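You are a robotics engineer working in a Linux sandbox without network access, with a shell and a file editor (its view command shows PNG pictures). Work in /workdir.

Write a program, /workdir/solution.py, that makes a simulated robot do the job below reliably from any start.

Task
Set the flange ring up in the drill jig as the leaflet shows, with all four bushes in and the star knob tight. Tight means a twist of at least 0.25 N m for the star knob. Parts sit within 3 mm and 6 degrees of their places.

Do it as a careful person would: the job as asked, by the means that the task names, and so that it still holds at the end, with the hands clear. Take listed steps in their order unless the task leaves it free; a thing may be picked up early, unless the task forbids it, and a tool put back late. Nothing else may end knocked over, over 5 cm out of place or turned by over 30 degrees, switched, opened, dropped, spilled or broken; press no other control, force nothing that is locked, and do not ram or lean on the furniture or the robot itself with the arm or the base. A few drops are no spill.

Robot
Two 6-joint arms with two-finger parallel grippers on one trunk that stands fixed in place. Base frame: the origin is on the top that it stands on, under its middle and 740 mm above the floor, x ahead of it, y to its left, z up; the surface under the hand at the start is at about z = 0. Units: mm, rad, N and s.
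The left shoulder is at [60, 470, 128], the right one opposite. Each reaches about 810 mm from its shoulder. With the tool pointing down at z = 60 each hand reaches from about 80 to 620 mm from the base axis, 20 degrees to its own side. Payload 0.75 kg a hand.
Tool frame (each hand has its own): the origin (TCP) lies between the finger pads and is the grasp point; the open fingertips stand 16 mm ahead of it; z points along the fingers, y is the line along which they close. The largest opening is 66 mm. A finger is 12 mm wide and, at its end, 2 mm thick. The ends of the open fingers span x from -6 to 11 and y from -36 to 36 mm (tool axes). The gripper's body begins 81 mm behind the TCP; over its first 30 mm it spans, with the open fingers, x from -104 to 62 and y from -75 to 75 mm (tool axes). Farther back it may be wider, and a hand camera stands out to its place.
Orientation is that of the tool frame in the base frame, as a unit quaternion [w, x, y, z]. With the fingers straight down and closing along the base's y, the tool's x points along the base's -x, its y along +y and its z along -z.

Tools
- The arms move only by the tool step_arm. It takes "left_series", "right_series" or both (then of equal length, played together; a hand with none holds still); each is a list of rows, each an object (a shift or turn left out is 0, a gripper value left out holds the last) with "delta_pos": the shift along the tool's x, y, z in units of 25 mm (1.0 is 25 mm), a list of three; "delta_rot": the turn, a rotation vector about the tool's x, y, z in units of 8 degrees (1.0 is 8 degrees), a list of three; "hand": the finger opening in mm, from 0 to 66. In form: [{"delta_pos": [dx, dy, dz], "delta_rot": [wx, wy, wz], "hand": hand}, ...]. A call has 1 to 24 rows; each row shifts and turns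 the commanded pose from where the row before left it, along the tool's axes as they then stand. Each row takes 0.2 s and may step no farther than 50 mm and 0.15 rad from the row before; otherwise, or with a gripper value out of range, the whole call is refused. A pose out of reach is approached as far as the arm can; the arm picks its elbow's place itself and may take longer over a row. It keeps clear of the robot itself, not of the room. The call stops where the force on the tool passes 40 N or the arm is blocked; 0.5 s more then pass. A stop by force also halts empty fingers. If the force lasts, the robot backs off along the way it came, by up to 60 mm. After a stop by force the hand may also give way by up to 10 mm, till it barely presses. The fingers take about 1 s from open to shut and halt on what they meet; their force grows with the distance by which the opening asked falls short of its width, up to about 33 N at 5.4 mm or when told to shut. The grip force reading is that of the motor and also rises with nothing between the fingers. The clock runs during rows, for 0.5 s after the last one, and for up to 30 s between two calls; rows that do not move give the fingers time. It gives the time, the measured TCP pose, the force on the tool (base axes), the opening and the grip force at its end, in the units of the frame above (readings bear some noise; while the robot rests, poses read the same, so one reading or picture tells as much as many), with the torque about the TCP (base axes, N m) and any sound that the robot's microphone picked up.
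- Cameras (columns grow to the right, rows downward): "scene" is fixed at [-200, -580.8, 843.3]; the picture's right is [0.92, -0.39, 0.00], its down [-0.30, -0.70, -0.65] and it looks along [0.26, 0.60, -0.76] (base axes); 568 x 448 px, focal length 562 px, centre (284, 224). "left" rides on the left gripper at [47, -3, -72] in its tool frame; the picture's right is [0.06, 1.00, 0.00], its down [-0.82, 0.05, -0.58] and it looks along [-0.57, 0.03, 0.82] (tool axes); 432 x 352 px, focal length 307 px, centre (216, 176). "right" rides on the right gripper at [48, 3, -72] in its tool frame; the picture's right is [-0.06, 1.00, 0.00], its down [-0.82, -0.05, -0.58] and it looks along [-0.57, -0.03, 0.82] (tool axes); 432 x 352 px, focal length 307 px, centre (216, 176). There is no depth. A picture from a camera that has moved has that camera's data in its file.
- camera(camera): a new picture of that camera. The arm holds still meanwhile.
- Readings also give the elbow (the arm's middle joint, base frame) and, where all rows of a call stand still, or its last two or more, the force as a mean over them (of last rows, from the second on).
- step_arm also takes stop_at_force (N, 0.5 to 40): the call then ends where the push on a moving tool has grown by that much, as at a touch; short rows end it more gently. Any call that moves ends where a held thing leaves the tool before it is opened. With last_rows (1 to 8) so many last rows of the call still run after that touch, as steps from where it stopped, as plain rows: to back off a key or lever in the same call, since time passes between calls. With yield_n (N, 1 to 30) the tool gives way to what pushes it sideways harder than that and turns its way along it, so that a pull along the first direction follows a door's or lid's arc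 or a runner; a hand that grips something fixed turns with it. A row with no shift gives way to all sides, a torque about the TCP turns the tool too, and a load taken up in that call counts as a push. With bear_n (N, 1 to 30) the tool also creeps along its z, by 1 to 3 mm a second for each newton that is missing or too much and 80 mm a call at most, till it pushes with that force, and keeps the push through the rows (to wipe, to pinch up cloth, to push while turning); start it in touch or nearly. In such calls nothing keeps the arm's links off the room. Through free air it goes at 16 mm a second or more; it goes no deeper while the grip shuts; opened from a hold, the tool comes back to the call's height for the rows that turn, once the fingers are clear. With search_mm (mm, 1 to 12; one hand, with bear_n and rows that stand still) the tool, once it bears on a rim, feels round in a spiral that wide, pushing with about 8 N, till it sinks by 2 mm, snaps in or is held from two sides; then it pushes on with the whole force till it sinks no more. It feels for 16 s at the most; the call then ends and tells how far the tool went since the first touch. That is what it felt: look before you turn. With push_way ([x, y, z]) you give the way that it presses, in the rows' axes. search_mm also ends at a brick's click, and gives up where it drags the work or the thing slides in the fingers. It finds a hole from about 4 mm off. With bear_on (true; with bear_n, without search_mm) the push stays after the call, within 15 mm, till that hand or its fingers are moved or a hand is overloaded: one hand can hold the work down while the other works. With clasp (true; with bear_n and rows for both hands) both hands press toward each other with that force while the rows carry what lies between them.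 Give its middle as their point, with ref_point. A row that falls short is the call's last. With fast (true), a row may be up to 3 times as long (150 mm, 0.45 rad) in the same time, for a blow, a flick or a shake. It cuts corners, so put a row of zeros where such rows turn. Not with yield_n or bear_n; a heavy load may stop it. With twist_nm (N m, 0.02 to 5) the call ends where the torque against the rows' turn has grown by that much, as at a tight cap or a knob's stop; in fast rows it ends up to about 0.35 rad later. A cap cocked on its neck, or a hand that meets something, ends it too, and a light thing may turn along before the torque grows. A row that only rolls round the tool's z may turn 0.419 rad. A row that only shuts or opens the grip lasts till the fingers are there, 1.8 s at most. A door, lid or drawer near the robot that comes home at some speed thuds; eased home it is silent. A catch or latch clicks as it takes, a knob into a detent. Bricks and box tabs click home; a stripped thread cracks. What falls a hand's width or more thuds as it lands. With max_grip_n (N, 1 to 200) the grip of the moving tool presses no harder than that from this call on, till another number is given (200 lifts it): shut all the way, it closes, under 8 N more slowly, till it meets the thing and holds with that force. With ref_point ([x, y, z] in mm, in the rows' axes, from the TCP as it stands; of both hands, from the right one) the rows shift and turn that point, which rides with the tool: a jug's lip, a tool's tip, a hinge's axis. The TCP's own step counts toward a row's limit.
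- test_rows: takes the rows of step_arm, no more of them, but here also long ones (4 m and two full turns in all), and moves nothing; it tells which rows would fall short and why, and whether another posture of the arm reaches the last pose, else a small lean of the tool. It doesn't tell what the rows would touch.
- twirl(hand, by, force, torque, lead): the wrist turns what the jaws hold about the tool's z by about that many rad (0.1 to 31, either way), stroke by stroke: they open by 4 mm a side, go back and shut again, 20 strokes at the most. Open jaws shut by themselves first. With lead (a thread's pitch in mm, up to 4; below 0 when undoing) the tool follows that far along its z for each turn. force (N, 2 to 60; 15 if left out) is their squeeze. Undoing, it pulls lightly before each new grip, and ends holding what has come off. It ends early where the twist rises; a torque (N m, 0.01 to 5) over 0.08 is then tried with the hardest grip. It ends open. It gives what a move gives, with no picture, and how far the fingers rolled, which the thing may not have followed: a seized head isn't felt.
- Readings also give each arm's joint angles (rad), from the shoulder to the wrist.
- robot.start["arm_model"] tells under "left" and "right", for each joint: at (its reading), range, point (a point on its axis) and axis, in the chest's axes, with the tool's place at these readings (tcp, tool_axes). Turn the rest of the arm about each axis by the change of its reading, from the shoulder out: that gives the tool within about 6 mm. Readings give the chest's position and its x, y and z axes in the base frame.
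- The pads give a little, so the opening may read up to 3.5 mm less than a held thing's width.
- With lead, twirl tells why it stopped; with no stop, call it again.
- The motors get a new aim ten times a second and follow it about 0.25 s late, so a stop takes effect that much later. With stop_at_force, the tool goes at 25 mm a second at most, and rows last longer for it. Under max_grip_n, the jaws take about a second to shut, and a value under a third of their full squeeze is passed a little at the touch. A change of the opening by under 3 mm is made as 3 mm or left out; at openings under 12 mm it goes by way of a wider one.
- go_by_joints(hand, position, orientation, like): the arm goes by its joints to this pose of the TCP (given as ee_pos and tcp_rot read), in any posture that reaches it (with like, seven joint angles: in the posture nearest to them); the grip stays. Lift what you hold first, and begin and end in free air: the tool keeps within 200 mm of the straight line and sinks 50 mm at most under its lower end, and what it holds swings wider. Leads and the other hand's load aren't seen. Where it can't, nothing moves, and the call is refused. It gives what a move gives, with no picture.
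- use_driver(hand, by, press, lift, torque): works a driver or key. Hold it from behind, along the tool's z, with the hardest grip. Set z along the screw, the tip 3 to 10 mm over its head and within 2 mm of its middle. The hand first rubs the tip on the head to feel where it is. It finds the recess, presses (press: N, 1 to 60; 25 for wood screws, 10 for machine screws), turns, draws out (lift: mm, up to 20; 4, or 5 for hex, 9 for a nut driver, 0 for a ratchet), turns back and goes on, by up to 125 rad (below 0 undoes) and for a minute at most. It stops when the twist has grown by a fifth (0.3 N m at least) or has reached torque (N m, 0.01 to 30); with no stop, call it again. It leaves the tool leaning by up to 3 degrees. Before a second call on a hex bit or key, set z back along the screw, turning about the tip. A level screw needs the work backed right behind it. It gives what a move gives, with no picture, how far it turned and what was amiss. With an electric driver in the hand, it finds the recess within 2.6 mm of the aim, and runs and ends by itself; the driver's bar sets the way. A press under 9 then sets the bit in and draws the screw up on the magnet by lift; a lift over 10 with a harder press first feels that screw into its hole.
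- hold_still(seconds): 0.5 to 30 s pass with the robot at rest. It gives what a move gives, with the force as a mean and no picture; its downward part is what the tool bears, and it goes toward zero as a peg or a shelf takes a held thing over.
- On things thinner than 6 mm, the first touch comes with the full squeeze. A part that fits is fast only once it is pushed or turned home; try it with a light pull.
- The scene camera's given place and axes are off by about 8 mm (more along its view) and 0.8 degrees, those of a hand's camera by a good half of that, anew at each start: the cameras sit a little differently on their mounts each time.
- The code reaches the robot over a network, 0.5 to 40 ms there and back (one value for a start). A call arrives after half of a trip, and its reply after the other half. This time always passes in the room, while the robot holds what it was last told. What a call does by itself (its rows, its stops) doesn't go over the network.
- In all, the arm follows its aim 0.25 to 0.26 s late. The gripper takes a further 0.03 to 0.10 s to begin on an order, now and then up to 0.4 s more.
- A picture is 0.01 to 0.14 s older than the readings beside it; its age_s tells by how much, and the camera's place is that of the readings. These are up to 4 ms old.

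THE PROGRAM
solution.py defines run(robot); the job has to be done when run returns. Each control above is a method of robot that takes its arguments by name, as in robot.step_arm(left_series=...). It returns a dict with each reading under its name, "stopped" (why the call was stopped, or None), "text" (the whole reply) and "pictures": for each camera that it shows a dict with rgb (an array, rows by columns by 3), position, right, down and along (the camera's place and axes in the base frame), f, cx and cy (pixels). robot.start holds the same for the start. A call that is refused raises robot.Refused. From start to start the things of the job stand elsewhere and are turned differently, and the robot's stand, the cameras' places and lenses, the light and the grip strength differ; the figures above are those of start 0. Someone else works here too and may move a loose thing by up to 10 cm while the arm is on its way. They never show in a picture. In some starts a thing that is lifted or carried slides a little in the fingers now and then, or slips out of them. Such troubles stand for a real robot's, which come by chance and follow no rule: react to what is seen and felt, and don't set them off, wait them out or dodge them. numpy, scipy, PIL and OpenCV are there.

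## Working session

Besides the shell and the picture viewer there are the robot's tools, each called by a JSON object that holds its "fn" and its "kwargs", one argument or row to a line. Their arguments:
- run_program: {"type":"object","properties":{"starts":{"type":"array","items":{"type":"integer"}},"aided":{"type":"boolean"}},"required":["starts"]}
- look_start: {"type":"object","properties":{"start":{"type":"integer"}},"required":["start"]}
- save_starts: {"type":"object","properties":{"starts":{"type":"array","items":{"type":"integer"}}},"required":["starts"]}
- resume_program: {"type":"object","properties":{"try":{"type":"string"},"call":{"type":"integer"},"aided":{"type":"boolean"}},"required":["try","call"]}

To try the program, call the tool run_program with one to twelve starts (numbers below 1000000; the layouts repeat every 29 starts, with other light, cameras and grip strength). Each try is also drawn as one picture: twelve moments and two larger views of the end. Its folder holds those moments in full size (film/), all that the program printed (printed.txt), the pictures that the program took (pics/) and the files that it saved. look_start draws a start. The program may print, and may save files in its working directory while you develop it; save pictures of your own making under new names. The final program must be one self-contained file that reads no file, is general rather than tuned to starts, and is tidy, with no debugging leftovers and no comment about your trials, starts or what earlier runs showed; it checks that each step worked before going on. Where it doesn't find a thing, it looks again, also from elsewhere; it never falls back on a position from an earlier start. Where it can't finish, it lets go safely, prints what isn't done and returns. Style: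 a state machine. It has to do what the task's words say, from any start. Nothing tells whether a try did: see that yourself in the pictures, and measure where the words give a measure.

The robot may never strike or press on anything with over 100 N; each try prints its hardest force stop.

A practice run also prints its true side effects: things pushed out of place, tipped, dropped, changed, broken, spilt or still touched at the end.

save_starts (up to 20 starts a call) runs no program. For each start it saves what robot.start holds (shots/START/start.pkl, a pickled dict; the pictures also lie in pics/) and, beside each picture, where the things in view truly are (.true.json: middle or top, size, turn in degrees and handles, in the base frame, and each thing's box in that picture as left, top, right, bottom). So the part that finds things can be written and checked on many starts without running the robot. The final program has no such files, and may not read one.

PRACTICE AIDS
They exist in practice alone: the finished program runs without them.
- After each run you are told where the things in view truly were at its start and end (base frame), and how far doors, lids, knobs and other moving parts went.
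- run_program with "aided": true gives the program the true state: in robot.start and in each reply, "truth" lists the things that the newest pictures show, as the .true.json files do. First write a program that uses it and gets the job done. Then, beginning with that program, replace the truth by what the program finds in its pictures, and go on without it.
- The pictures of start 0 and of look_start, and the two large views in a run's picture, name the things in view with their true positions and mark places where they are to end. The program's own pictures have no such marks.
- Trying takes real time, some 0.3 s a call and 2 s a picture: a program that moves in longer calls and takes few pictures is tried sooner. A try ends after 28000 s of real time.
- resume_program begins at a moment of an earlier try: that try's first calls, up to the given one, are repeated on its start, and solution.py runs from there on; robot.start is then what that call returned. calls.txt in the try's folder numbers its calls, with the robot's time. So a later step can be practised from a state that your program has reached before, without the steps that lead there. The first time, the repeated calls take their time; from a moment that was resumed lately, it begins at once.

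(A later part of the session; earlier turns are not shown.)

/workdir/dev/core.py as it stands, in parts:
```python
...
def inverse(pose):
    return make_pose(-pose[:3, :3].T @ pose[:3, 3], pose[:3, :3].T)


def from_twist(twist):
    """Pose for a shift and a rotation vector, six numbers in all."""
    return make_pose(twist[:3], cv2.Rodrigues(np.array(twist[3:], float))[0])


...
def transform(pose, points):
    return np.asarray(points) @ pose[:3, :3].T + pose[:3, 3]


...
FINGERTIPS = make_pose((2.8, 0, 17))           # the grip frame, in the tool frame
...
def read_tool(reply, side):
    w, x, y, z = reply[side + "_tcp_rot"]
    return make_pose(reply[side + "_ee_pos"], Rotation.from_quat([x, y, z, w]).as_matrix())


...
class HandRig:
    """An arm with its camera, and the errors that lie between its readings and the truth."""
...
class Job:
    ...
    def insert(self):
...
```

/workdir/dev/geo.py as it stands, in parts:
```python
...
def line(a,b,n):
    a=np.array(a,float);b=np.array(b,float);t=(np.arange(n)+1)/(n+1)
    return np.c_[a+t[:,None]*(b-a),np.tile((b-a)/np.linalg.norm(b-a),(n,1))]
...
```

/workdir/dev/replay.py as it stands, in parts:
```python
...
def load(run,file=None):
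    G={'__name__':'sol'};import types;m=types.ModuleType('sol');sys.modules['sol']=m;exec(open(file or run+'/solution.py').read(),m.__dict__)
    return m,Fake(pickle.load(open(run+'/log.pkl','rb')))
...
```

```bash
cd /workdir && cat dev/mk.sh dev/wrap.py dev/p_stats.py dev/p_geo.py dev/replay.py dev/sum.sh dev/seg.sh dev/pics.py; ls runs/010_start15 runs/011_start15; cat runs/009_start20/dbg.txt | head -80
```

```text
#!/bin/bash
# builds dev/core.py (final form) and solution.py (with logging when $1 is given)
cd /workdir; cat src/[0-9]_*.py > dev/core.py
if [ -n "$1" ]; then cat dev/core.py dev/wrap.py > solution.py; [ -f "$1" ] && cat "$1" >> solution.py; fi; true

# ======================= development wrapper (not part of the final program)
import pickle as _pickle, traceback as _tb, time as _time
np.set_printoptions(precision=2,suppress=True,linewidth=220)
_LOG=[];_TXT=[]
def dbg(*a):
    _TXT.append(f'[{len(_LOG)-1}] '+' '.join(f'{x:.2f}' if isinstance(x,(float,np.floating)) else str(x) for x in a))
class _Rec:
    def __init__(s,r): s._r=r;s.start=r.start;s.Refused=r.Refused;_LOG.append(('start',{},r.start))
    def __getattr__(s,n):
        f=getattr(s._r,n)
        def g(**k):
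            try: r=f(**k)
            except s.Refused as e:
                _LOG.append((n,k,'REFUSED '+str(e)));dbg('REFUSED',n,e);raise
            _LOG.append((n,k,r))
            if n not in('camera','test_rows'):
                extra=[l for l in r['text'].split('\n') if not l.startswith(('left_','right_','time_s','chest','left joints','right joints'))]
                if r.get('stopped') or n not in('step_arm','go_by_joints') or len(' '.join(extra))>60: dbg('   TEXT',n,r.get('stopped'),' '.join(extra)[:400])
            return r
        return g
_run=run
def run(robot):
    t0=_time.time()
    try: globals().get('probe',_run)(_Rec(robot))
    except BaseException: dbg(_tb.format_exc());print(_tb.format_exc()[-700:])
    finally:
        print('calls',len(_LOG),'pics',sum(e[0]=='camera' for e in _LOG),'real',round(_time.time()-t0))
        _pickle.dump(_LOG,open('log.pkl','wb'));open('dbg.txt','w').write('\n'.join(_TXT)+'\n')
def _patch(cls,name,after=None,before=None):
    f=getattr(cls,name)
    def g(s,*a,**k):
        if before: before(s,*a,**k)
        r=f(s,*a,**k)
        if after: after(r,s,*a,**k)
        return r
    g.__name__=name;setattr(cls,name,g)
_STATES='survey search approach pick carry align insert release tighten verify recover seek_fallen finish give_up set_down inspect plan calibrate'.split()
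for _n in _STATES:
    if hasattr(Job,_n): _patch(Job,_n,before=lambda s,*a,n=_n,**k:dbg('==',n,'|',s.part.name,s.arm and s.arm.side,'t',s.arm and s.arm.reply['time_s'],'tries',s.step.tries))
_patch(Job,'retry',before=lambda s,st:dbg('RETRY',s.part.name,st.__name__))
def _fl(r,s,grips,*a,**k):
    g=grips[-1];dbg('  mv',g[:3,3].round(0),'miss',(s.grip-g)[:3,3].round(1),(to_twist(s.grip@inverse(g))[3:]/DEG).round(1),'F',s.reply[s.side+'_wrist_force'],'gap',s.gap)
_patch(Arm,'follow',after=_fl)
_patch(Arm,'set_fingers',after=lambda r,s,o,**k:dbg('  fingers',o,s.gap,s.reply[s.side+'_gripper_force']))
def _mt(m,s,view,body,slack=None):
    tw=to_twist(inverse(m.guess)@m.pose)
    if m.share>.1: dbg('    m' if slack is None else '    M',body.name,m.convincing,'s',m.support,'q',m.quality,'sh',m.share,'c',m.colours[0],tw[:3].round(1),(tw[3:]/DEG).round(1))
_patch(Belief,'match',after=_mt)
_patch(Belief,'detect',after=lambda r,s,v,b:r and dbg('found',b.name,b.pose[:2,3].round(0),round(yaw_of(b.pose)/DEG)))
def _truth(name):
    return [t for e in _LOG[::-1] if isinstance(e[2],dict) and e[2].get('truth') for t in e[2]['truth'] if name.startswith(t['name'])]
def _shots(job):
    arm=job.arm;x,y=arm.grip[:2,3];job.part.parent=job.part.local=None
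    dbg('DROP',job.part.name,arm.grip[:3,3]);seen=[]
    yaw=np.arctan2(y-arm.rig.shoulder[1],x-60)
    arm.travel(hand_pose(max(x,100),y,150,yaw)@level_pose(90),130,OPEN);job.look();dbg('FALLVIEW',job.part.name)
    job.robot.camera(camera='scene')
    known=[b.pose[:2,3] for b in job.belief.bodies if b.known and b.name[:8]==job.part.name[:8]]
    T=[t for e in _LOG[-2:] for t in e[2]['truth'] if job.part.name.startswith(t['name']) and (t['tilt']>5 or all(np.linalg.norm(k-t['centre'][:2])>20 for k in known))]
    dbg('FALLEN',T[:1]);print('DROP',job.part.name,round(x),round(y),T and (T[0]['centre'],T[0]['tilt']))
    if T:
        x,y,z=T[0]['centre'];yaw=np.arctan2(y-arm.rig.shoulder[1],x-60)
        for d in(-.7,.7):
            g=hand_pose(x,y,z+70,yaw+d)@level_pose(55)
            if np.hypot(*(g[:2,3]-job.jig.pose[:2,3]))<130: g[2,3]=max(g[2,3],108)
            if arm.awkwardness(g,66,[])<UNFIT: arm.travel(g,120);job.look();dbg('FALLVIEW',job.part.name)
def _sf(s):
    _shots(s);s.step.done=True
    return s.choose if 'button' in s.part.name or 'drill' in s.part.name or 'collar' in s.part.name else s.finish
Job.seek_fallen=_sf
def probe(robot):
    import os,re
    print('can read',os.path.exists('/workdir/dev/core.py'),os.getcwd())
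    j=Job(robot);L,R=j.arms
    j.use(R);j.use(L);j.use(R)
    def test(arm,grips):
        rows=[];a=arm.aim
        for g in grips:
            g=g@inverse(FINGERTIPS);t=to_twist(inverse(a)@g);a=g;rows.append({'delta_pos':(t[:3]/25).tolist(),'delta_rot':(t[3:]/8/DEG).tolist()})
        return robot.test_rows(**{arm.side+'_series':rows})
    first=True
    for gap in(66,35):
      R.travel(hand_pose(150,-230,150,1.2),130,gap)
      for name,far,near in(('pole',(0,-220),(0,-20)),('ped',(60,-230),(60,-400))):
        for z in(18,120)[:1+(gap==66)]:
            o=[]
            for yaw in range(-60,250,20):
                r=test(R,[hand_pose(*far,z,(yaw+70)/2*DEG),hand_pose(*far,z,yaw*DEG),hand_pose(*near,z,yaw*DEG)])
                if first: print({k:v for k,v in r.items() if k!='truth'});first=False
                m=re.findall(r'short by ([\d.]+)',r['text']);o.append(round(float(m[-1])+(20 if name=='pole' else 70)) if m else None)
            print(gap,name,z,o)
    L.travel(hand_pose(200,120,110,0),130,20)
    R.travel(hand_pose(200,-170,200,90*DEG),130,66)
    R.slide_to(level_pose(200,-70,170,90*DEG)@make_pose(rotation=rot_y(-50*DEG))@POINTING_DOWN,30)
    for yaw in(0,-90,-180,45):
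        L.travel(hand_pose(200,120,110,yaw*DEG),110);R.look()
# replays a logged run offline: python3 replay.py runs/NNN_startS [solution file]
import sys,pickle,os
class End(BaseException): pass
class Fake:
    class Refused(Exception): pass
    def __init__(s,L): s.L=L;s.i=0;s.start=L[0][2]
    def __getattr__(s,n):
        def g(**k):
            s.i+=1
            if s.i>=len(s.L) or s.L[s.i][0]!=n: raise End(f'diverged at {s.i}')
            if isinstance(s.L[s.i][2],str): raise s.Refused(s.L[s.i][2])
            return s.L[s.i][2]
        return g
def load(run,file=None):
    G={'__name__':'sol'};import types;m=types.ModuleType('sol');sys.modules['sol']=m;exec(open(file or run+'/solution.py').read(),m.__dict__)
    return m,Fake(pickle.load(open(run+'/log.pkl','rb')))
if __name__=='__main__':
    m,r=load(*sys.argv[1:]);os.chdir('/workdir/tmp');m.run(r)
#!/bin/bash
# short account of a batch: dev/sum.sh NNN
for d in /workdir/runs/$1_start*; do echo "## ${d##*/}"; grep -E "RETRY|TEXT|REFUSED|DROP|NOTE|verify False|Error" $d/dbg.txt | sed -E 's/  +/ /g; s/the twist at the wrist rose to the torque asked for/TORQUE/g; s/fingers rolled/rolled/; s/; the commanded pose is now the measured one//' | cut -c1-${2:-150} | head -${3:-14}; done
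#!/bin/bash
# dev/seg.sh run from to [exclude regex]
awk -v a=$2 -v b=$3 '{n=substr($1,2)+0} n>=a&&n<=b' /workdir/runs/$1/dbg.txt | grep -vE "${4:-XXXX}" | sed -E 's/  +/ /g; s/\[ /[/g; s/ \]/]/g; s/\. / /g; s/\.\]/]/g; s/,//g' | cut -c1-${5:-150}
# montage of logged pictures: pics.py run cols scale idx...
import sys,pickle,numpy as np,cv2
def montage(ims,cols,scale,out='/workdir/tmp/a.png'):
    T=[]
    for n,im,flip in ims:
        im=np.ascontiguousarray(im[::-1,::-1] if flip else im).astype(np.uint8);im=cv2.resize(im,(int(432*scale),int(352*scale)),interpolation=cv2.INTER_AREA if scale<1 else cv2.INTER_CUBIC)
        cv2.putText(im,str(n),(2,12),0,.42,(255,255,0));T.append(im)
    while len(T)%cols: T.append(T[0]*0)
    cv2.imwrite(out,np.vstack([np.hstack(T[i:i+cols]) for i in range(0,len(T),cols)])[...,::-1])
if __name__=='__main__':
    ims=[]
    for a in sys.argv[3:]:
        if '_' in a: L=pickle.load(open(f'/workdir/runs/{a}/log.pkl','rb'));r=a.split('start')[1];continue
        i=int(a)
        while L[i][0]!='camera': i+=1
        (c,p),=L[i][2]['pictures'].items();ims.append((f'{r}:{i}',np.asarray(p['rgb']),c!='scene'))
    montage(ims,int(sys.argv[1]),float(sys.argv[2]))
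runs/010_start15:
calls.txt
dbg.txt
film
film.png
log.pkl
pics
printed.txt
solution.py

runs/011_start15:
calls.txt
dbg.txt
film
film.png
log.pkl
pics
printed.txt
solution.py
[1]    TEXT step_arm None right joints allow a turn about the tool's z of: [2.967, -2.967]
[3]    TEXT step_arm None right joints allow a turn about the tool's z of: [2.967, -2.967]
[4]    TEXT step_arm None left joints allow a turn about the tool's z of: [3.142, -2.793]
[6]    TEXT step_arm None left joints allow a turn about the tool's z of: [2.618, -3.491]
[7] found jig base [155.16  56.03] 90.87
[7] found button stand [ 293.37 -147.3 ] 82.46
[7] found centring boss [ 150.85 -103.33] 0.00
[8]    TEXT step_arm None left joints allow a turn about the tool's z of: [1.92, -4.014]
[9]   track jig base True s 1.00 sh 0.94 [1.   0.87] [-0.51  0.33  0.96] [ 0.18  0.05 -0.01]
[10]    TEXT step_arm None left joints allow a turn about the tool's z of: [3.491, -2.443]
[11]   track jig base True s 0.99 sh 0.87 [0.89 0.78] [-0.98 -1.22  0.57] [-0.26 -0.25 -0.17]
[12]    TEXT step_arm None left joints allow a turn about the tool's z of: [2.793, -3.316]
[13]   track jig base True s 0.99 sh 0.85 [1.   0.78] [-0.57 -0.28  0.03] [-0.07  0.05  0.  ]
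[14]    TEXT step_arm None left joints allow a turn about the tool's z of: [0.698, -5.411]
[15]    TEXT step_arm None left joints allow a turn about the tool's z of: [0.524, -5.411]
[16]   track jig base True s 1.00 sh 0.27 [0.77 0.83] [0.22 0.92 1.41] [ 0.33  0.11 -0.02]
[16] found bush plate [ 50.72 273.56] 102.80
[16] found star knob [171.1  312.84] 39.01
[16] found thrust collar [162.09 202.13] 0.00
[17]    TEXT step_arm None left joints allow a turn about the tool's z of: [2.443, -3.491]
[18]    TEXT step_arm None left joints allow a turn about the tool's z of: [4.887, -1.047]
[19]    TEXT step_arm None left joints allow a turn about the tool's z of: [4.887, -1.047]
[20]   track jig base True s 1.00 sh 0.21 [0.7  0.77] [0.13 0.46 0.2 ] [-0.11 -0.05 -0.01]
[20] found bush stand [332.27 251.43] 93.16
[21]    TEXT step_arm None left joints allow a turn about the tool's z of: [2.967, -2.967]
[22]    TEXT step_arm None left joints allow a turn about the tool's z of: [2.967, -2.967]
[23]    TEXT step_arm None right joints allow a turn about the tool's z of: [3.491, -2.618]
[24]   track jig base True s 0.99 sh 1.00 [1.   0.79] [-22.93   1.26 -13.15] [-2.67  2.24  1.76]
[25]    TEXT step_arm None right joints allow a turn about the tool's z of: [3.84, -2.094]
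[26]   track jig base True s 0.99 sh 1.00 [0.99 0.93] [-0.44  1.16  0.99] [ 0.13  0.12 -0.04]
[27]    TEXT step_arm None right joints allow a turn about the tool's z of: [2.443, -3.491]
[28]   track jig base True s 1.00 sh 0.84 [0.89 0.93] [ 0.14 -1.11  0.49] [-0.23  0.14  0.04]
[29]    TEXT step_arm None right joints allow a turn about the tool's z of: [3.142, -2.793]
[30]   track jig base True s 1.00 sh 1.00 [1.   0.78] [ 0.25  0.01 -0.19] [ 0.01 -0.05  0.12]
[31]    TEXT step_arm None right joints allow a turn about the tool's z of: [5.236, -0.698]
[32]    TEXT step_arm None right joints allow a turn about the tool's z of: [5.411, -0.524]
[33] found flange ring [ 140.33 -279.24] 0.00
[34]    TEXT step_arm None right joints allow a turn about the tool's z of: [3.491, -2.443]
[35]    TEXT step_arm None right joints allow a turn about the tool's z of: [1.047, -4.887]
[36]    TEXT step_arm None right joints allow a turn about the tool's z of: [1.047, -4.887]
[37] ===== rest button 1 right [ 278.32 -204.36   16.  ] yaw 52.16 87.40
[38]    TEXT step_arm None right joints allow a turn about the tool's z of: [2.967, -2.967]
[39]    TEXT step_arm None right joints allow a turn about the tool's z of: [3.142, -2.967]
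[40]   track button stand True s 1.00 sh 0.93 [1.   0.93 0.88 0.73 1.   0.5 ] [-1.72 -2.09  0.12] [-0.13  0.23  0.11]
[40]   track rest button 1 True s 1.00 sh 1.00 [1.] [-0.35  0.09  0.05] [-0.03 -0.05 -0.  ]
[41]    TEXT step_arm None right joints allow a turn about the tool's z of: [3.142, -2.967]
[41] over [ 0.67  0.71 -0.69] [ 0.1  -0.05 -0.22] [1.1, 0.2, 0.9]
[42]   track button stand True s 0.98 sh 0.58 [0.8 0.8 1.  0.8 0.8 0.6] [-0.27 -0.05  0.18] [-0.01  0.03 -0.01]
[42]   track rest button 1 True s 1.00 sh 1.00 [0.92] [ 0.25 -0.04  0.15] [0.02 0.09 0.02]
[43]    TEXT step_arm None right joints allow a turn about the tool's z of: [3.142, -2.967]
[43] down [-0.01  0.37  0.46] [-0.08  0.02 -0.02] [0.6, 0.3, 2.1]
[43] trim [-0.01  0.37  0.46] [-0.08  0.02 -0.02] [0.6, 0.3, 2.1]
[44]    TEXT step_arm None right joints allow a turn about the tool's z of: [3.142, -2.967]
[44] shut 14.40 33.10 [0.46 0.87 0.25] [ 0.01 -0.19  0.13] [2.2, 1.4, 7.9]
[45]    TEXT step_arm None right joints allow a turn about the tool's z of: [3.142, -2.967]
[45] lift 14.40 [-1.53  0.91 -1.39] [-0.31  0.15  0.52] [-0.5, -0.5, -2.6]
[46]   track rest button 1 True s 1.00 sh 0.51 [1.] [ 0.39 -0.13 -0.45] [ 0.01 -0.09 -0.  ]
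[47]    TEXT step_arm None right joints allow a turn about the tool's z of: [1.92, -4.014]
[48]    TEXT step_arm None right joints allow a turn about the tool's z of: [1.92, -4.014]
[48] carry 20.60 14.40 [-2.02 -1.38 -0.84] [ 0.04 -0.1  -0.25] [0.0, 1.8, 0.9]
[49]   track jig base True s 0.91 sh 0.50 [0.75 0.77] [-0.13 -1.12 -0.11] [-0.24  0.06  0.  ]
[49]   track rest button 1 True s 1.00 sh 0.51 [1.] [ 0.03  0.04 -0.22] [ 0.16  0.04 -0.  ]
[50]    TEXT step_arm None right joints allow a turn about the tool's z of: [1.92, -4.014]
[50] near [ 0.03 -0.86 -1.53] [-0.22 -0.07  0.14] [-0.5, 0.5, 1.3]
[51]   track jig base True s 0.87 sh 0.41 [0.72 0.64] [ 0.18 -0.13  0.28] [-0.03  0.08  0.03]
[51]   track rest button 1 True s 1.00 sh 0.51 [1.] [ 0.01  0.03 -0.02] [0.13 0.12 0.  ]
[52]    TEXT step_arm None right joints allow a turn about the tool's z of: [1.92, -4.014]
[52] near [ 0.08 -0.2  -0.6 ] [-0.18  0.23  0.16] [0.0, 0.2, 0.2]
[53]   track jig base True s 0.88 sh 0.38 [0.73 0.57] [-0.04 -0.06 -0.19] [0.05 0.03 0.04]
[53]   track rest button 1 True s 0.90 sh 0.51 [1.] [-0.03 -0.02  0.03] [-0.02  0.1  -0.  ]
[53] in hand [-0.59  0.04 -0.89  0.3  -0.48 -0.13]
[53] trim [-0.01 -0.18 -0.42] [-0.25  0.23  0.12] [0.0, 0.2, 0.2]
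[54]    TEXT step_arm None right joints allow a turn about the tool's z of: [1.92, -2.793]
[54] insert 3 14.40 [0.03 0.38 0.77] [ 0.1  -0.01 -0.08] [-0.5, 1.6, 0.7]
[55]    TEXT step_arm None right joints allow a turn about the tool's z of: [1.92, -2.793]
[55] insert -1.50 14.40 [-0.07  0.41  1.55] [ 0.24 -0.11  0.24] [0.0, 0.2, 13.2]
[57]    TEXT step_arm None right joints allow a turn about the tool's z of: [1.92, -2.793]
[57] open 24.40 [-0.2  -0.16 -0.41] [0.19 0.1  0.22] [0.7, 1.5, 1.0]
[58]    TEXT step_arm None right joints allow a turn about the tool's z of: [1.92, -4.014]
[59]   track jig base True s 0.94 sh 0.43 [0.75 0.68] [-0.33  0.13 -0.33] [-0.    0.02 -0.  ]
```

View /workdir/start0/pics/000_scene.png

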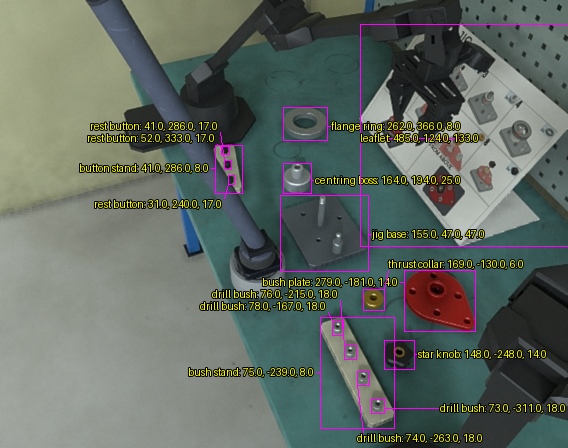

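```bash
cd /workdir && python3 -c "
import pickle
L=pickle.load(open('runs/011_start15/log.pkl','rb'))
print([i for i,e in enumerate(L) if e[0]=='camera'])
" && python3 dev/pics.py 2 1.5 011_start15 $(python3 -c "
import pickle
L=pickle.load(open('runs/011_start15/log.pkl','rb'))
print(*[i for i,e in enumerate(L) if e[0]=='camera'][-4:])
")
```

```text
[109, 112, 115, 119]
```

View /workdir/tmp/a.png

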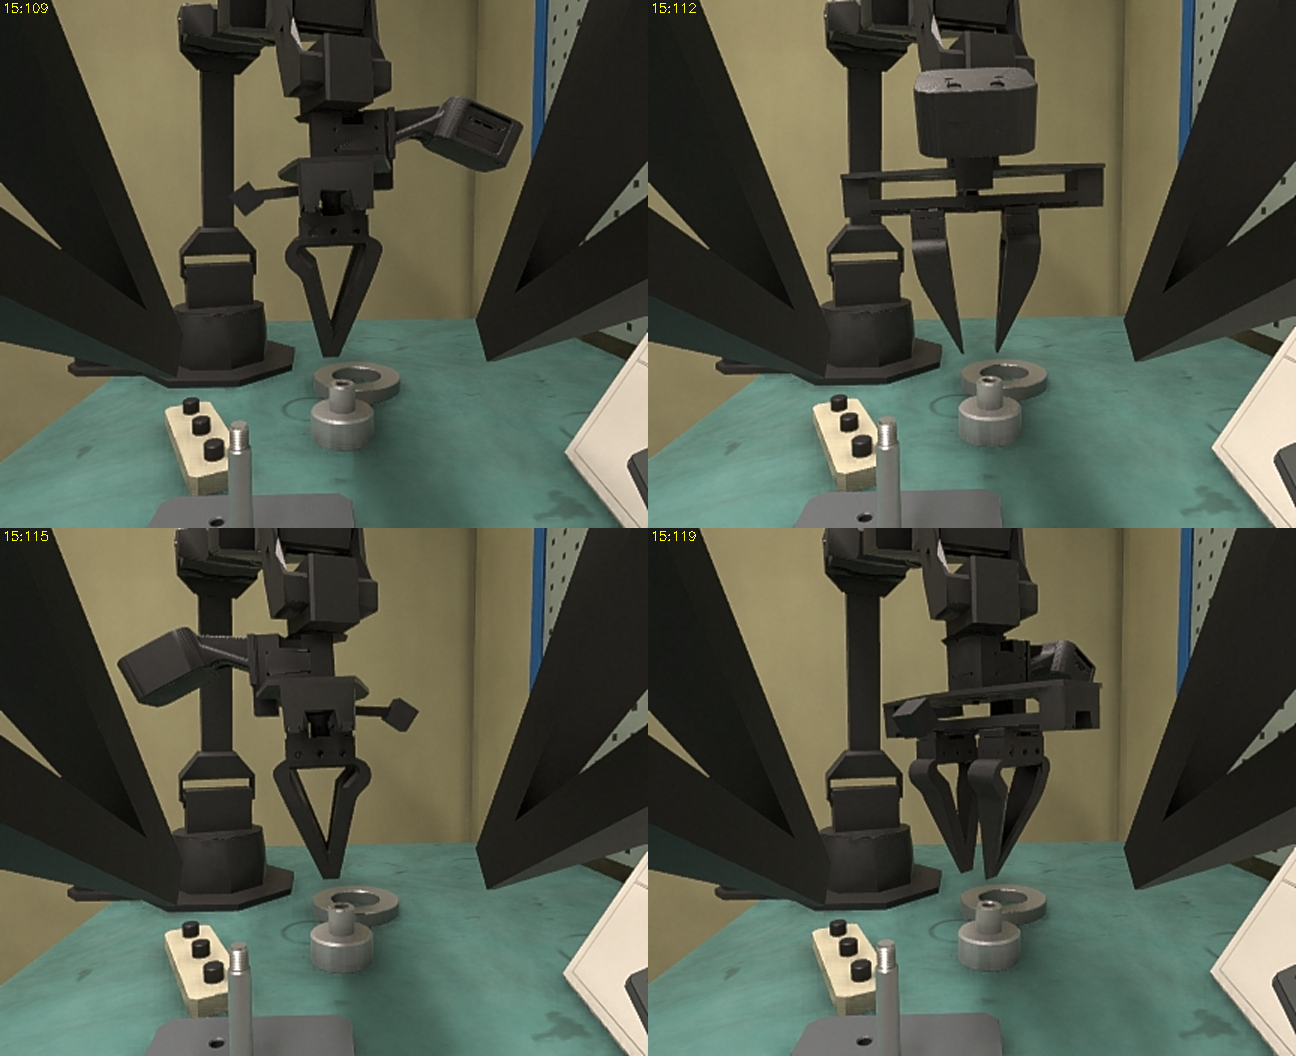

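```bash
cd /workdir && dev/mk.sh && cat > dev/h1.py <<'E'
import sys,pickle;sys.path.insert(0,'dev')
from core import *
L=pickle.load(open('runs/011_start15/log.pkl','rb'))
R=HandRig('right',L[0][2])
out=[]
for i,tip in((109,(331,355)),(112,(979.5-648,353))):
    rep=L[i-1][2];p=L[i][2]['pictures']['right']
    cam=read_tool(rep,'right')@R.stated_mount;g=read_tool(rep,'left')@FINGERTIPS
    S=3
    im=cv2.resize(np.ascontiguousarray(np.asarray(p['rgb'])[::-1,::-1]).astype(np.uint8),None,fx=S,fy=S,interpolation=cv2.INTER_CUBIC)
    im=(255*(im/255)**.6).astype(np.uint8)
    u=np.array([432-tip[0]/1.5,352-tip[1]/1.5]);d=np.r_[(u-(p['cx'],p['cy']))/p['f'],1];d/=np.linalg.norm(d)
    T=inverse(cam)@g;e=T[:3,3]/np.linalg.norm(T[:3,3]);T=from_twist(np.r_[0,0,0,np.cross(e,d)])@T
    print(T[:3,3])
    def pr(P):
        q=transform(T,[P])[0];uv=q[:2]/q[2]*p['f']+(p['cx'],p['cy']);return tuple(int(v) for v in (np.array([432,352])-uv)*S)
    ax=np.array([1,0,0]) if i==109 else np.array([0,1,0])
    for h in range(0,161,20):
        cv2.line(im,pr(-120*ax+(0,0,-h)),pr(80*ax+(0,0,-h)),(255,255,0),1);cv2.putText(im,str(h),pr(80*ax+(0,0,-h)),0,.5,(255,0,0))
    for x in range(-120,81,20):
        cv2.line(im,pr(x*ax),pr(x*ax+(0,0,-160)),(255,255,0),1);cv2.putText(im,str(x),pr(x*ax+(0,0,6)),0,.5,(255,0,0))
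    out.append(im[100:760,340:1120])
cv2.imwrite('tmp/a.png',np.hstack(out)[...,::-1])
E
python3 dev/h1.py
```

```text
[ -4.42359973 -57.52315439 291.19114845]
[ -4.75983834 -56.49868826 292.43134752]
```

View /workdir/tmp/a.png

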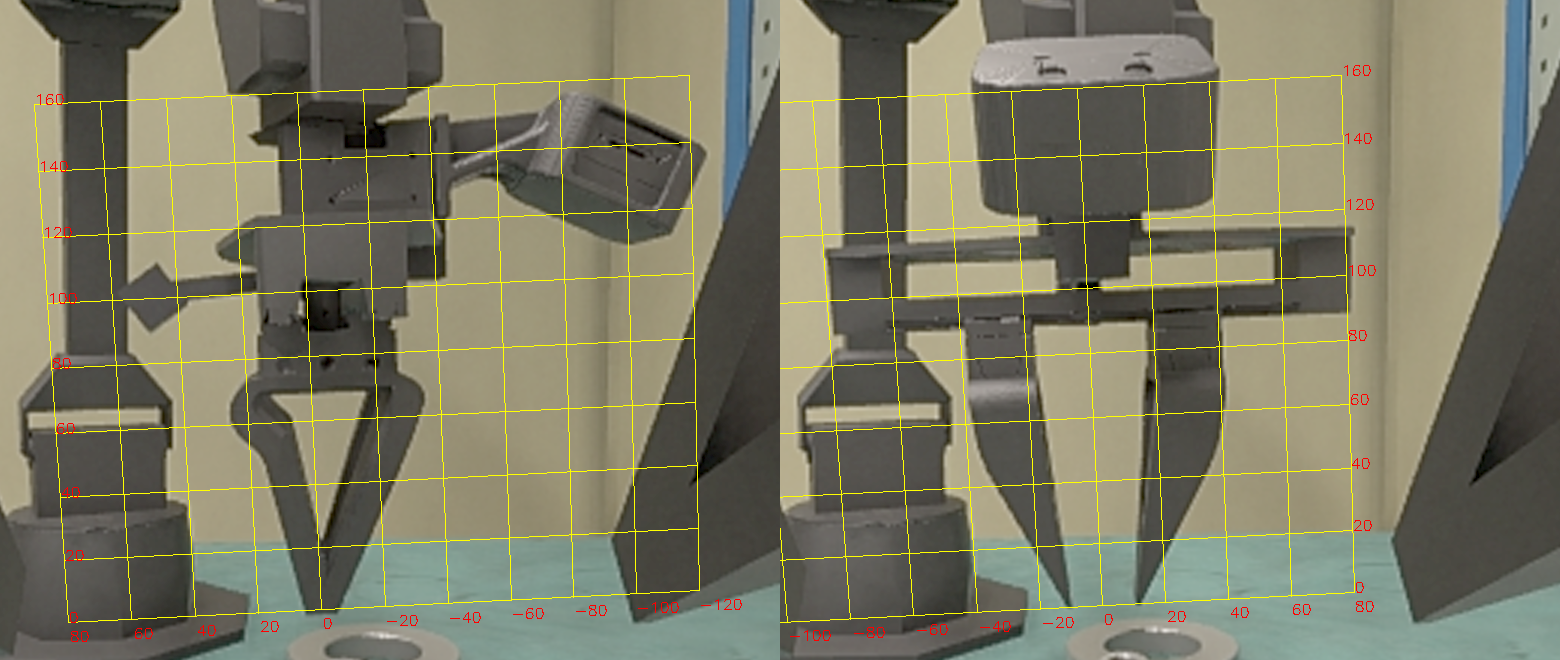

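```bash
cd /workdir && for d in runs/010_start*; do echo "## $d"; grep -E "RETRY" $d/dbg.txt | head -3; done; grep -n "" runs/010_start0/dbg.txt | sed -n 1,3p
```

```text
## runs/010_start0
[83] RETRY rest button 3 recover
[86] RETRY rest button 3 recover
[89] RETRY rest button 3 recover
## runs/010_start13
[101] RETRY rest button 3 align
[110] RETRY rest button 3 align
[120] RETRY rest button 3 align
## runs/010_start15
[109] RETRY centring boss search
[232] RETRY drill bush 2 align
[242] RETRY drill bush 2 align
## runs/010_start16
## runs/010_start24
[102] RETRY rest button 3 align
[141] RETRY flange ring search
[179] RETRY bush plate recover
## runs/010_start25
## runs/010_start3
[100] RETRY rest button 3 align
[110] RETRY rest button 3 align
[120] RETRY rest button 3 align
## runs/010_start7
[227] RETRY drill bush 3 align
1:[0] == survey | rest button 1 None t None tries 0
2:[0]     m fingers True s 1.00 q 0.93 sh 1.00 c 1.00 [ 4.9  3.3 -0.2] [0.3 0.1 0.1]
3:[0]     m fingers True s 1.00 q 0.89 sh 1.00 c 1.00 [-0.1 -1.7  3.5] [-0.1  0.2 -0.6]
```

```bash
cd /workdir && for s in 13 24 3; do echo "## $s"; grep -E "found jig" runs/010_start$s/dbg.txt; dev/seg.sh 010_start$s 90 102 "  [mM] |==" | tail -7; done; python3 dev/pics.py 3 1 010_start13 96 010_start24 97 010_start3 96
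```

```text
## 13
[8] found jig base [131.  -7.] 87
[92] turn cost 10.35 yaw 89.95
[94] mv [162 25 47] miss [0.8 0.2 -0.2] [-0.2 0.3 0] F [-0.5 0.9 1.0] gap 14.50
[96] mv [162 25 40] miss [-0.2 -0.1 -2.6] [-0.2 0.1 0.1] F [2.1 5.7 -1.2] gap 14.50
[98] mv [162 25 32] miss [-0.3 0.1 -0.1] [0 0.1 -0.2] F [0.4 1.2 1.5] gap 14.50
[100] mv [162 25 20] miss [0.2 -0.4 4.6] [0.2 0 -0] F [-0.1 -3.1 11.9] gap 14.50
[101] mv [162 25 39] miss [-0.1 -0.7 1.3] [0 0.1 -0.3] F [-0.6 0.1 -1.7] gap 14.50
[101] RETRY rest button 3 align
## 24
[8] found jig base [154.  -8.] 90
[95] mv [172 25 44] miss [2.1 0.6 0.6] [-0.2 -0.1 -0.1] F [1.2 5.3 0.1] gap 14.60
[97] mv [172 25 36] miss [0.4 -1.3 -1.3] [-0.2 0.1 -0] F [0.8 0.8 1.3] gap 14.60
[99] mv [172 25 35] miss [0.5 0.9 -0.6] [0.2 -0.2 -0.1] F [1.3 3.0 0.4] gap 14.60
[100] mv [172 25 34] miss [-0.1 0.3 -0.2] [0.2 0.1 0] F [0.5 1.4 -1.1] gap 14.60
[101] mv [172 25 25] miss [-0.5 0.2 4.7] [0.2 -0.1 -0.2] F [0.2 1.2 9.5] gap 14.60
[102] mv [172 25 44] miss [-0.8 0 1.2] [-0 -0 0.2] F [-0.7 0.3 -2.4] gap 14.60
[102] RETRY rest button 3 align
## 3
[8] found jig base [160.  52.] -90
[96] mv [140 23 35] miss [1 -1.5 0.2] [-0.4 -0.2 -0.7] F [3.0 -6.5 0.4] gap 14.20
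[97] mv [140 23 35] miss [0.7 -1.1 0.4] [-0.3 -0.2 -0.1] F [2.2 -7.1 0.5] gap 14.20
[98] mv [140 23 35] miss [0.7 -0.5 0.4] [-0 -0.1 -0.2] F [2.4 -7.8 0.3] gap 14.20
[99] mv [140 23 22] miss [0.7 -4 10.6] [-1.1 -0.4 -0.2] F [3.0 -8.2 10.5] gap 14.20
[100] mv [140 23 41] miss [-1.7 4.6 -0.5] [0.7 0.2 0.6] F [-0.6 0.7 -2.4] gap 14.20
[100] RETRY rest button 3 align
[102] mv [139 26 41] miss [-1.5 2.6 -2.1] [0.6 0.2 0.2] F [0.4 -5.3 -0.4] gap 14.20
```

View /workdir/tmp/a.png

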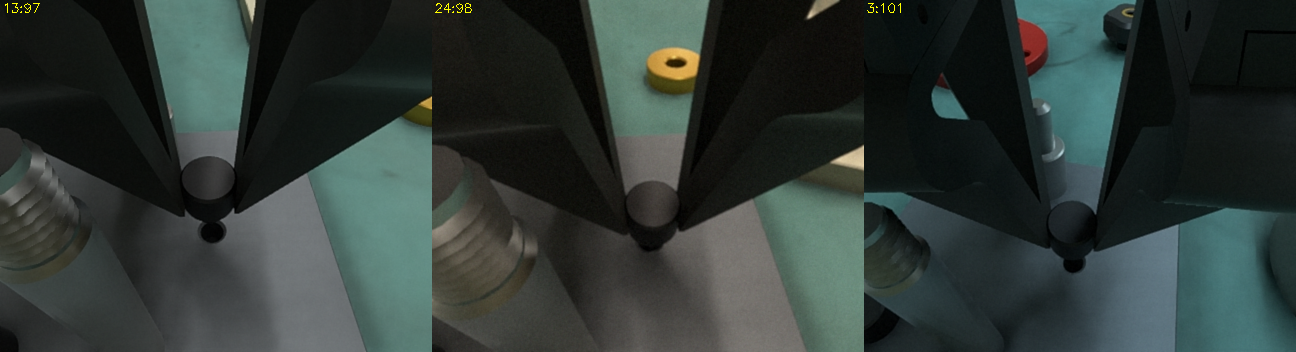

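```bash
cd /workdir && for s in 16 25 15; do echo "## $s"; awk '/== pick \| flange/{p=1} /== approach \| bush plate/{p=0} p' runs/010_start$s/dbg.txt | grep -vE "  [mM] |==" | sed -E 's/  +/ /g; s/\[ /[/g; s/ \]/]/g; s/\. / /g; s/\.\]/]/g; s/,//g' | cut -c1-110; done; grep -h -B1 -A3 "== tighten" runs/010_start{16,25}/dbg.txt | cut -c1-260
```

```text
## 16
[128] mv [239 227 7] miss [-0.8 -0 -1.4] [0.1 0.2 0.2] F [-0.6 1.1 0.1] gap 38.90
[129] fingers 0 21.80 21.80
[130] mv [239 227 46] miss [-2.1 0.9 -5] [0.9 0.9 -0.2] F [0.6 0.1 -8.7] gap 21.80
[131] turn cost 102.08 yaw -60.68
[133] mv [116 -62 119] miss [-0.5 0.5 -1.6] [0.5 -0.1 -0] F [-0.2 -7.7 -4.9] gap 21.80
[135] mv [117 -62 60] miss [-1.1 1.5 -3.8] [0.7 0.4 -0.1] F [-0.2 -1.4 -5.0] gap 21.80
[137] mv [117 -61 52] miss [-0.3 2.3 -4] [0.4 0.1 0.2] F [0.7 -6.6 -6.8] gap 21.80
[139] mv [117 -61 48] miss [-0.3 0.1 -2] [-0 -0.1 0.1] F [0.2 -1.7 -5.7] gap 21.80
[140] mv [117 -61 41] miss [-0.5 0.1 1.3] [-0.3 0 -0] F [0.0 -3.4 6.1] gap 21.80
[141] mv [117 -61 41] miss [-0.5 0.1 1.8] [0 0 0] F [-0.2 -3.0 9.2] gap 21.80
[142] fingers 28 27.70 0.00
[143] mv [115 -62 87] miss [0.1 0.1 7.3] [-1 -0.2 -0.1] F [0.9 0.2 -1.9] gap 28.10
[144] verify True [1.42 0.79 -2.08] 1.25
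## 25
[130] mv [247 417 7] miss [0.2 0.6 -0.3] [-0 -0.2 0.2] F [0.2 -0.7 1.2] gap 39.00
[131] fingers 0 22.20 32.40
[132] mv [247 417 46] miss [-2.1 0.3 -2] [0.3 0.9 -0.2] F [0.2 0.2 -8.8] gap 22.20
[133] turn cost 102.09 yaw -179.90
[135] mv [162 21 118] miss [-2.3 -0.5 -7] [0.9 0.2 -0.2] F [-0.4 0.2 -4.6] gap 22.20
[137] mv [162 21 60] miss [-0.5 1.4 -2.7] [0.5 0.2 0.2] F [0.9 -1.2 -3.9] gap 22.20
[139] mv [163 21 53] miss [-1.8 0.5 -0.5] [0 0.1 0.4] F [-0.1 3.4 -6.4] gap 22.20
[141] mv [163 21 52] miss [-0.1 -0.4 0.1] [-0.1 -0 -0] F [0.6 -1.6 -5.2] gap 22.20
[142] mv [163 21 42] miss [-0 -0.1 0] [0.1 0 -0] F [-0.3 1.7 5.7] gap 22.20
[143] mv [163 21 41] miss [-0.1 -0.1 0.5] [-0.1 0.1 0.1] F [0.5 -0.7 5.3] gap 22.20
[144] fingers 28 28.20 0.00
[145] mv [163 21 87] miss [-0.3 -1.7 5.6] [-0.9 -0.1 -0.2] F [-0.4 -0.8 -2.0] gap 28.20
[146] verify True [0.12 0.24 0.31] 1.32
## 15
[142] mv [216 334 7] miss [-0.9 -1.1 -0.4] [-0.5 0.2 0.2] F [-0.3 0.0 2.1] gap 39.00
[143] mv [216 334 7] miss [-0.2 0.3 -0.3] [0.2 0.2 0] F [-0.7 0.4 -0.3] gap 39.00
[144] fingers 0 21.60 33.30
[145] mv [215 335 46] miss [-1.8 1.3 -3.2] [0.6 0.6 -0] F [0.1 -0.4 -8.5] gap 21.60
[146] turn cost 102.08 yaw -29.46
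[148] mv [134 27 119] miss [-1.4 0.1 -6.1] [0.3 0.2 -0.2] F [-0.5 -0.3 -3.7] gap 21.60
[150] mv [134 28 61] miss [0.3 1.1 -1.3] [0.4 0 0] F [-0.2 -1.2 -4.7] gap 21.60
[152] mv [134 28 53] miss [-0.9 -0.6 -0.1] [0.1 0.1 -0.1] F [-1.3 -0.5 -4.9] gap 21.60
[154] mv [134 28 53] miss [-0.3 -0.7 -0.3] [-0.2 0.1 -0.1] F [-0.1 -2.3 -6.2] gap 21.60
[155] mv [134 28 53] miss [-0.4 -0.4 -0.2] [-0.2 0.2 0] F [0.7 -3.5 -6.1] gap 21.60
[156] mv [134 28 53] miss [1.3 0.7 0.2] [0.2 -0.4 0] F [0.2 1.9 -6.9] gap 21.60
[157] mv [134 28 42] miss [0.6 -0.2 0.2] [-0.2 -0.1 -0.1] F [0.4 -1.7 -1.3] gap 21.60
[158] mv [134 28 42] miss [0.7 -0.4 0.6] [-0.2 -0.2 -0] F [0.9 -3.9 1.4] gap 21.60
[159] fingers 28 27.60 0.10
[160] mv [134 26 88] miss [-0.2 0.2 5] [-0.5 -0.1 0.1] F [-0.8 -0.5 -2.7] gap 27.60
[161] verify True [0.03 -0.5 0.55] 0.13
[302]   mv [151. -46. 103.] miss [0.3 0.7 2. ] [ 0.2 -0.3  0. ] F [0.4, -0.2, 11.1] gap 46.50
[302] == tighten | star knob right t 487.40 tries 0
[303]    TEXT twirl None fingers rolled: 15.184 strokes: 6
[304]    TEXT twirl the grip shut on nothing fingers rolled: 3.142 strokes: 2 stopped: the grip shut on nothing
[305]    TEXT twirl the jaws are shut, and hold nothing fingers rolled: 0.0 strokes: 0 stopped: the jaws are shut, and hold nothing
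--
[297]   mv [160.  59. 102.] miss [-0.1  0.5  2.5] [ 0.4  0.  -0. ] F [-0.4, -4.2, 3.9] gap 46.50
[297] == tighten | star knob right t 498.60 tries 0
[298]    TEXT twirl None fingers rolled: 3.805 strokes: 5
[299]    TEXT twirl None fingers rolled: 3.089 strokes: 5
[300]    TEXT twirl None fingers rolled: 6.65 strokes: 4
```

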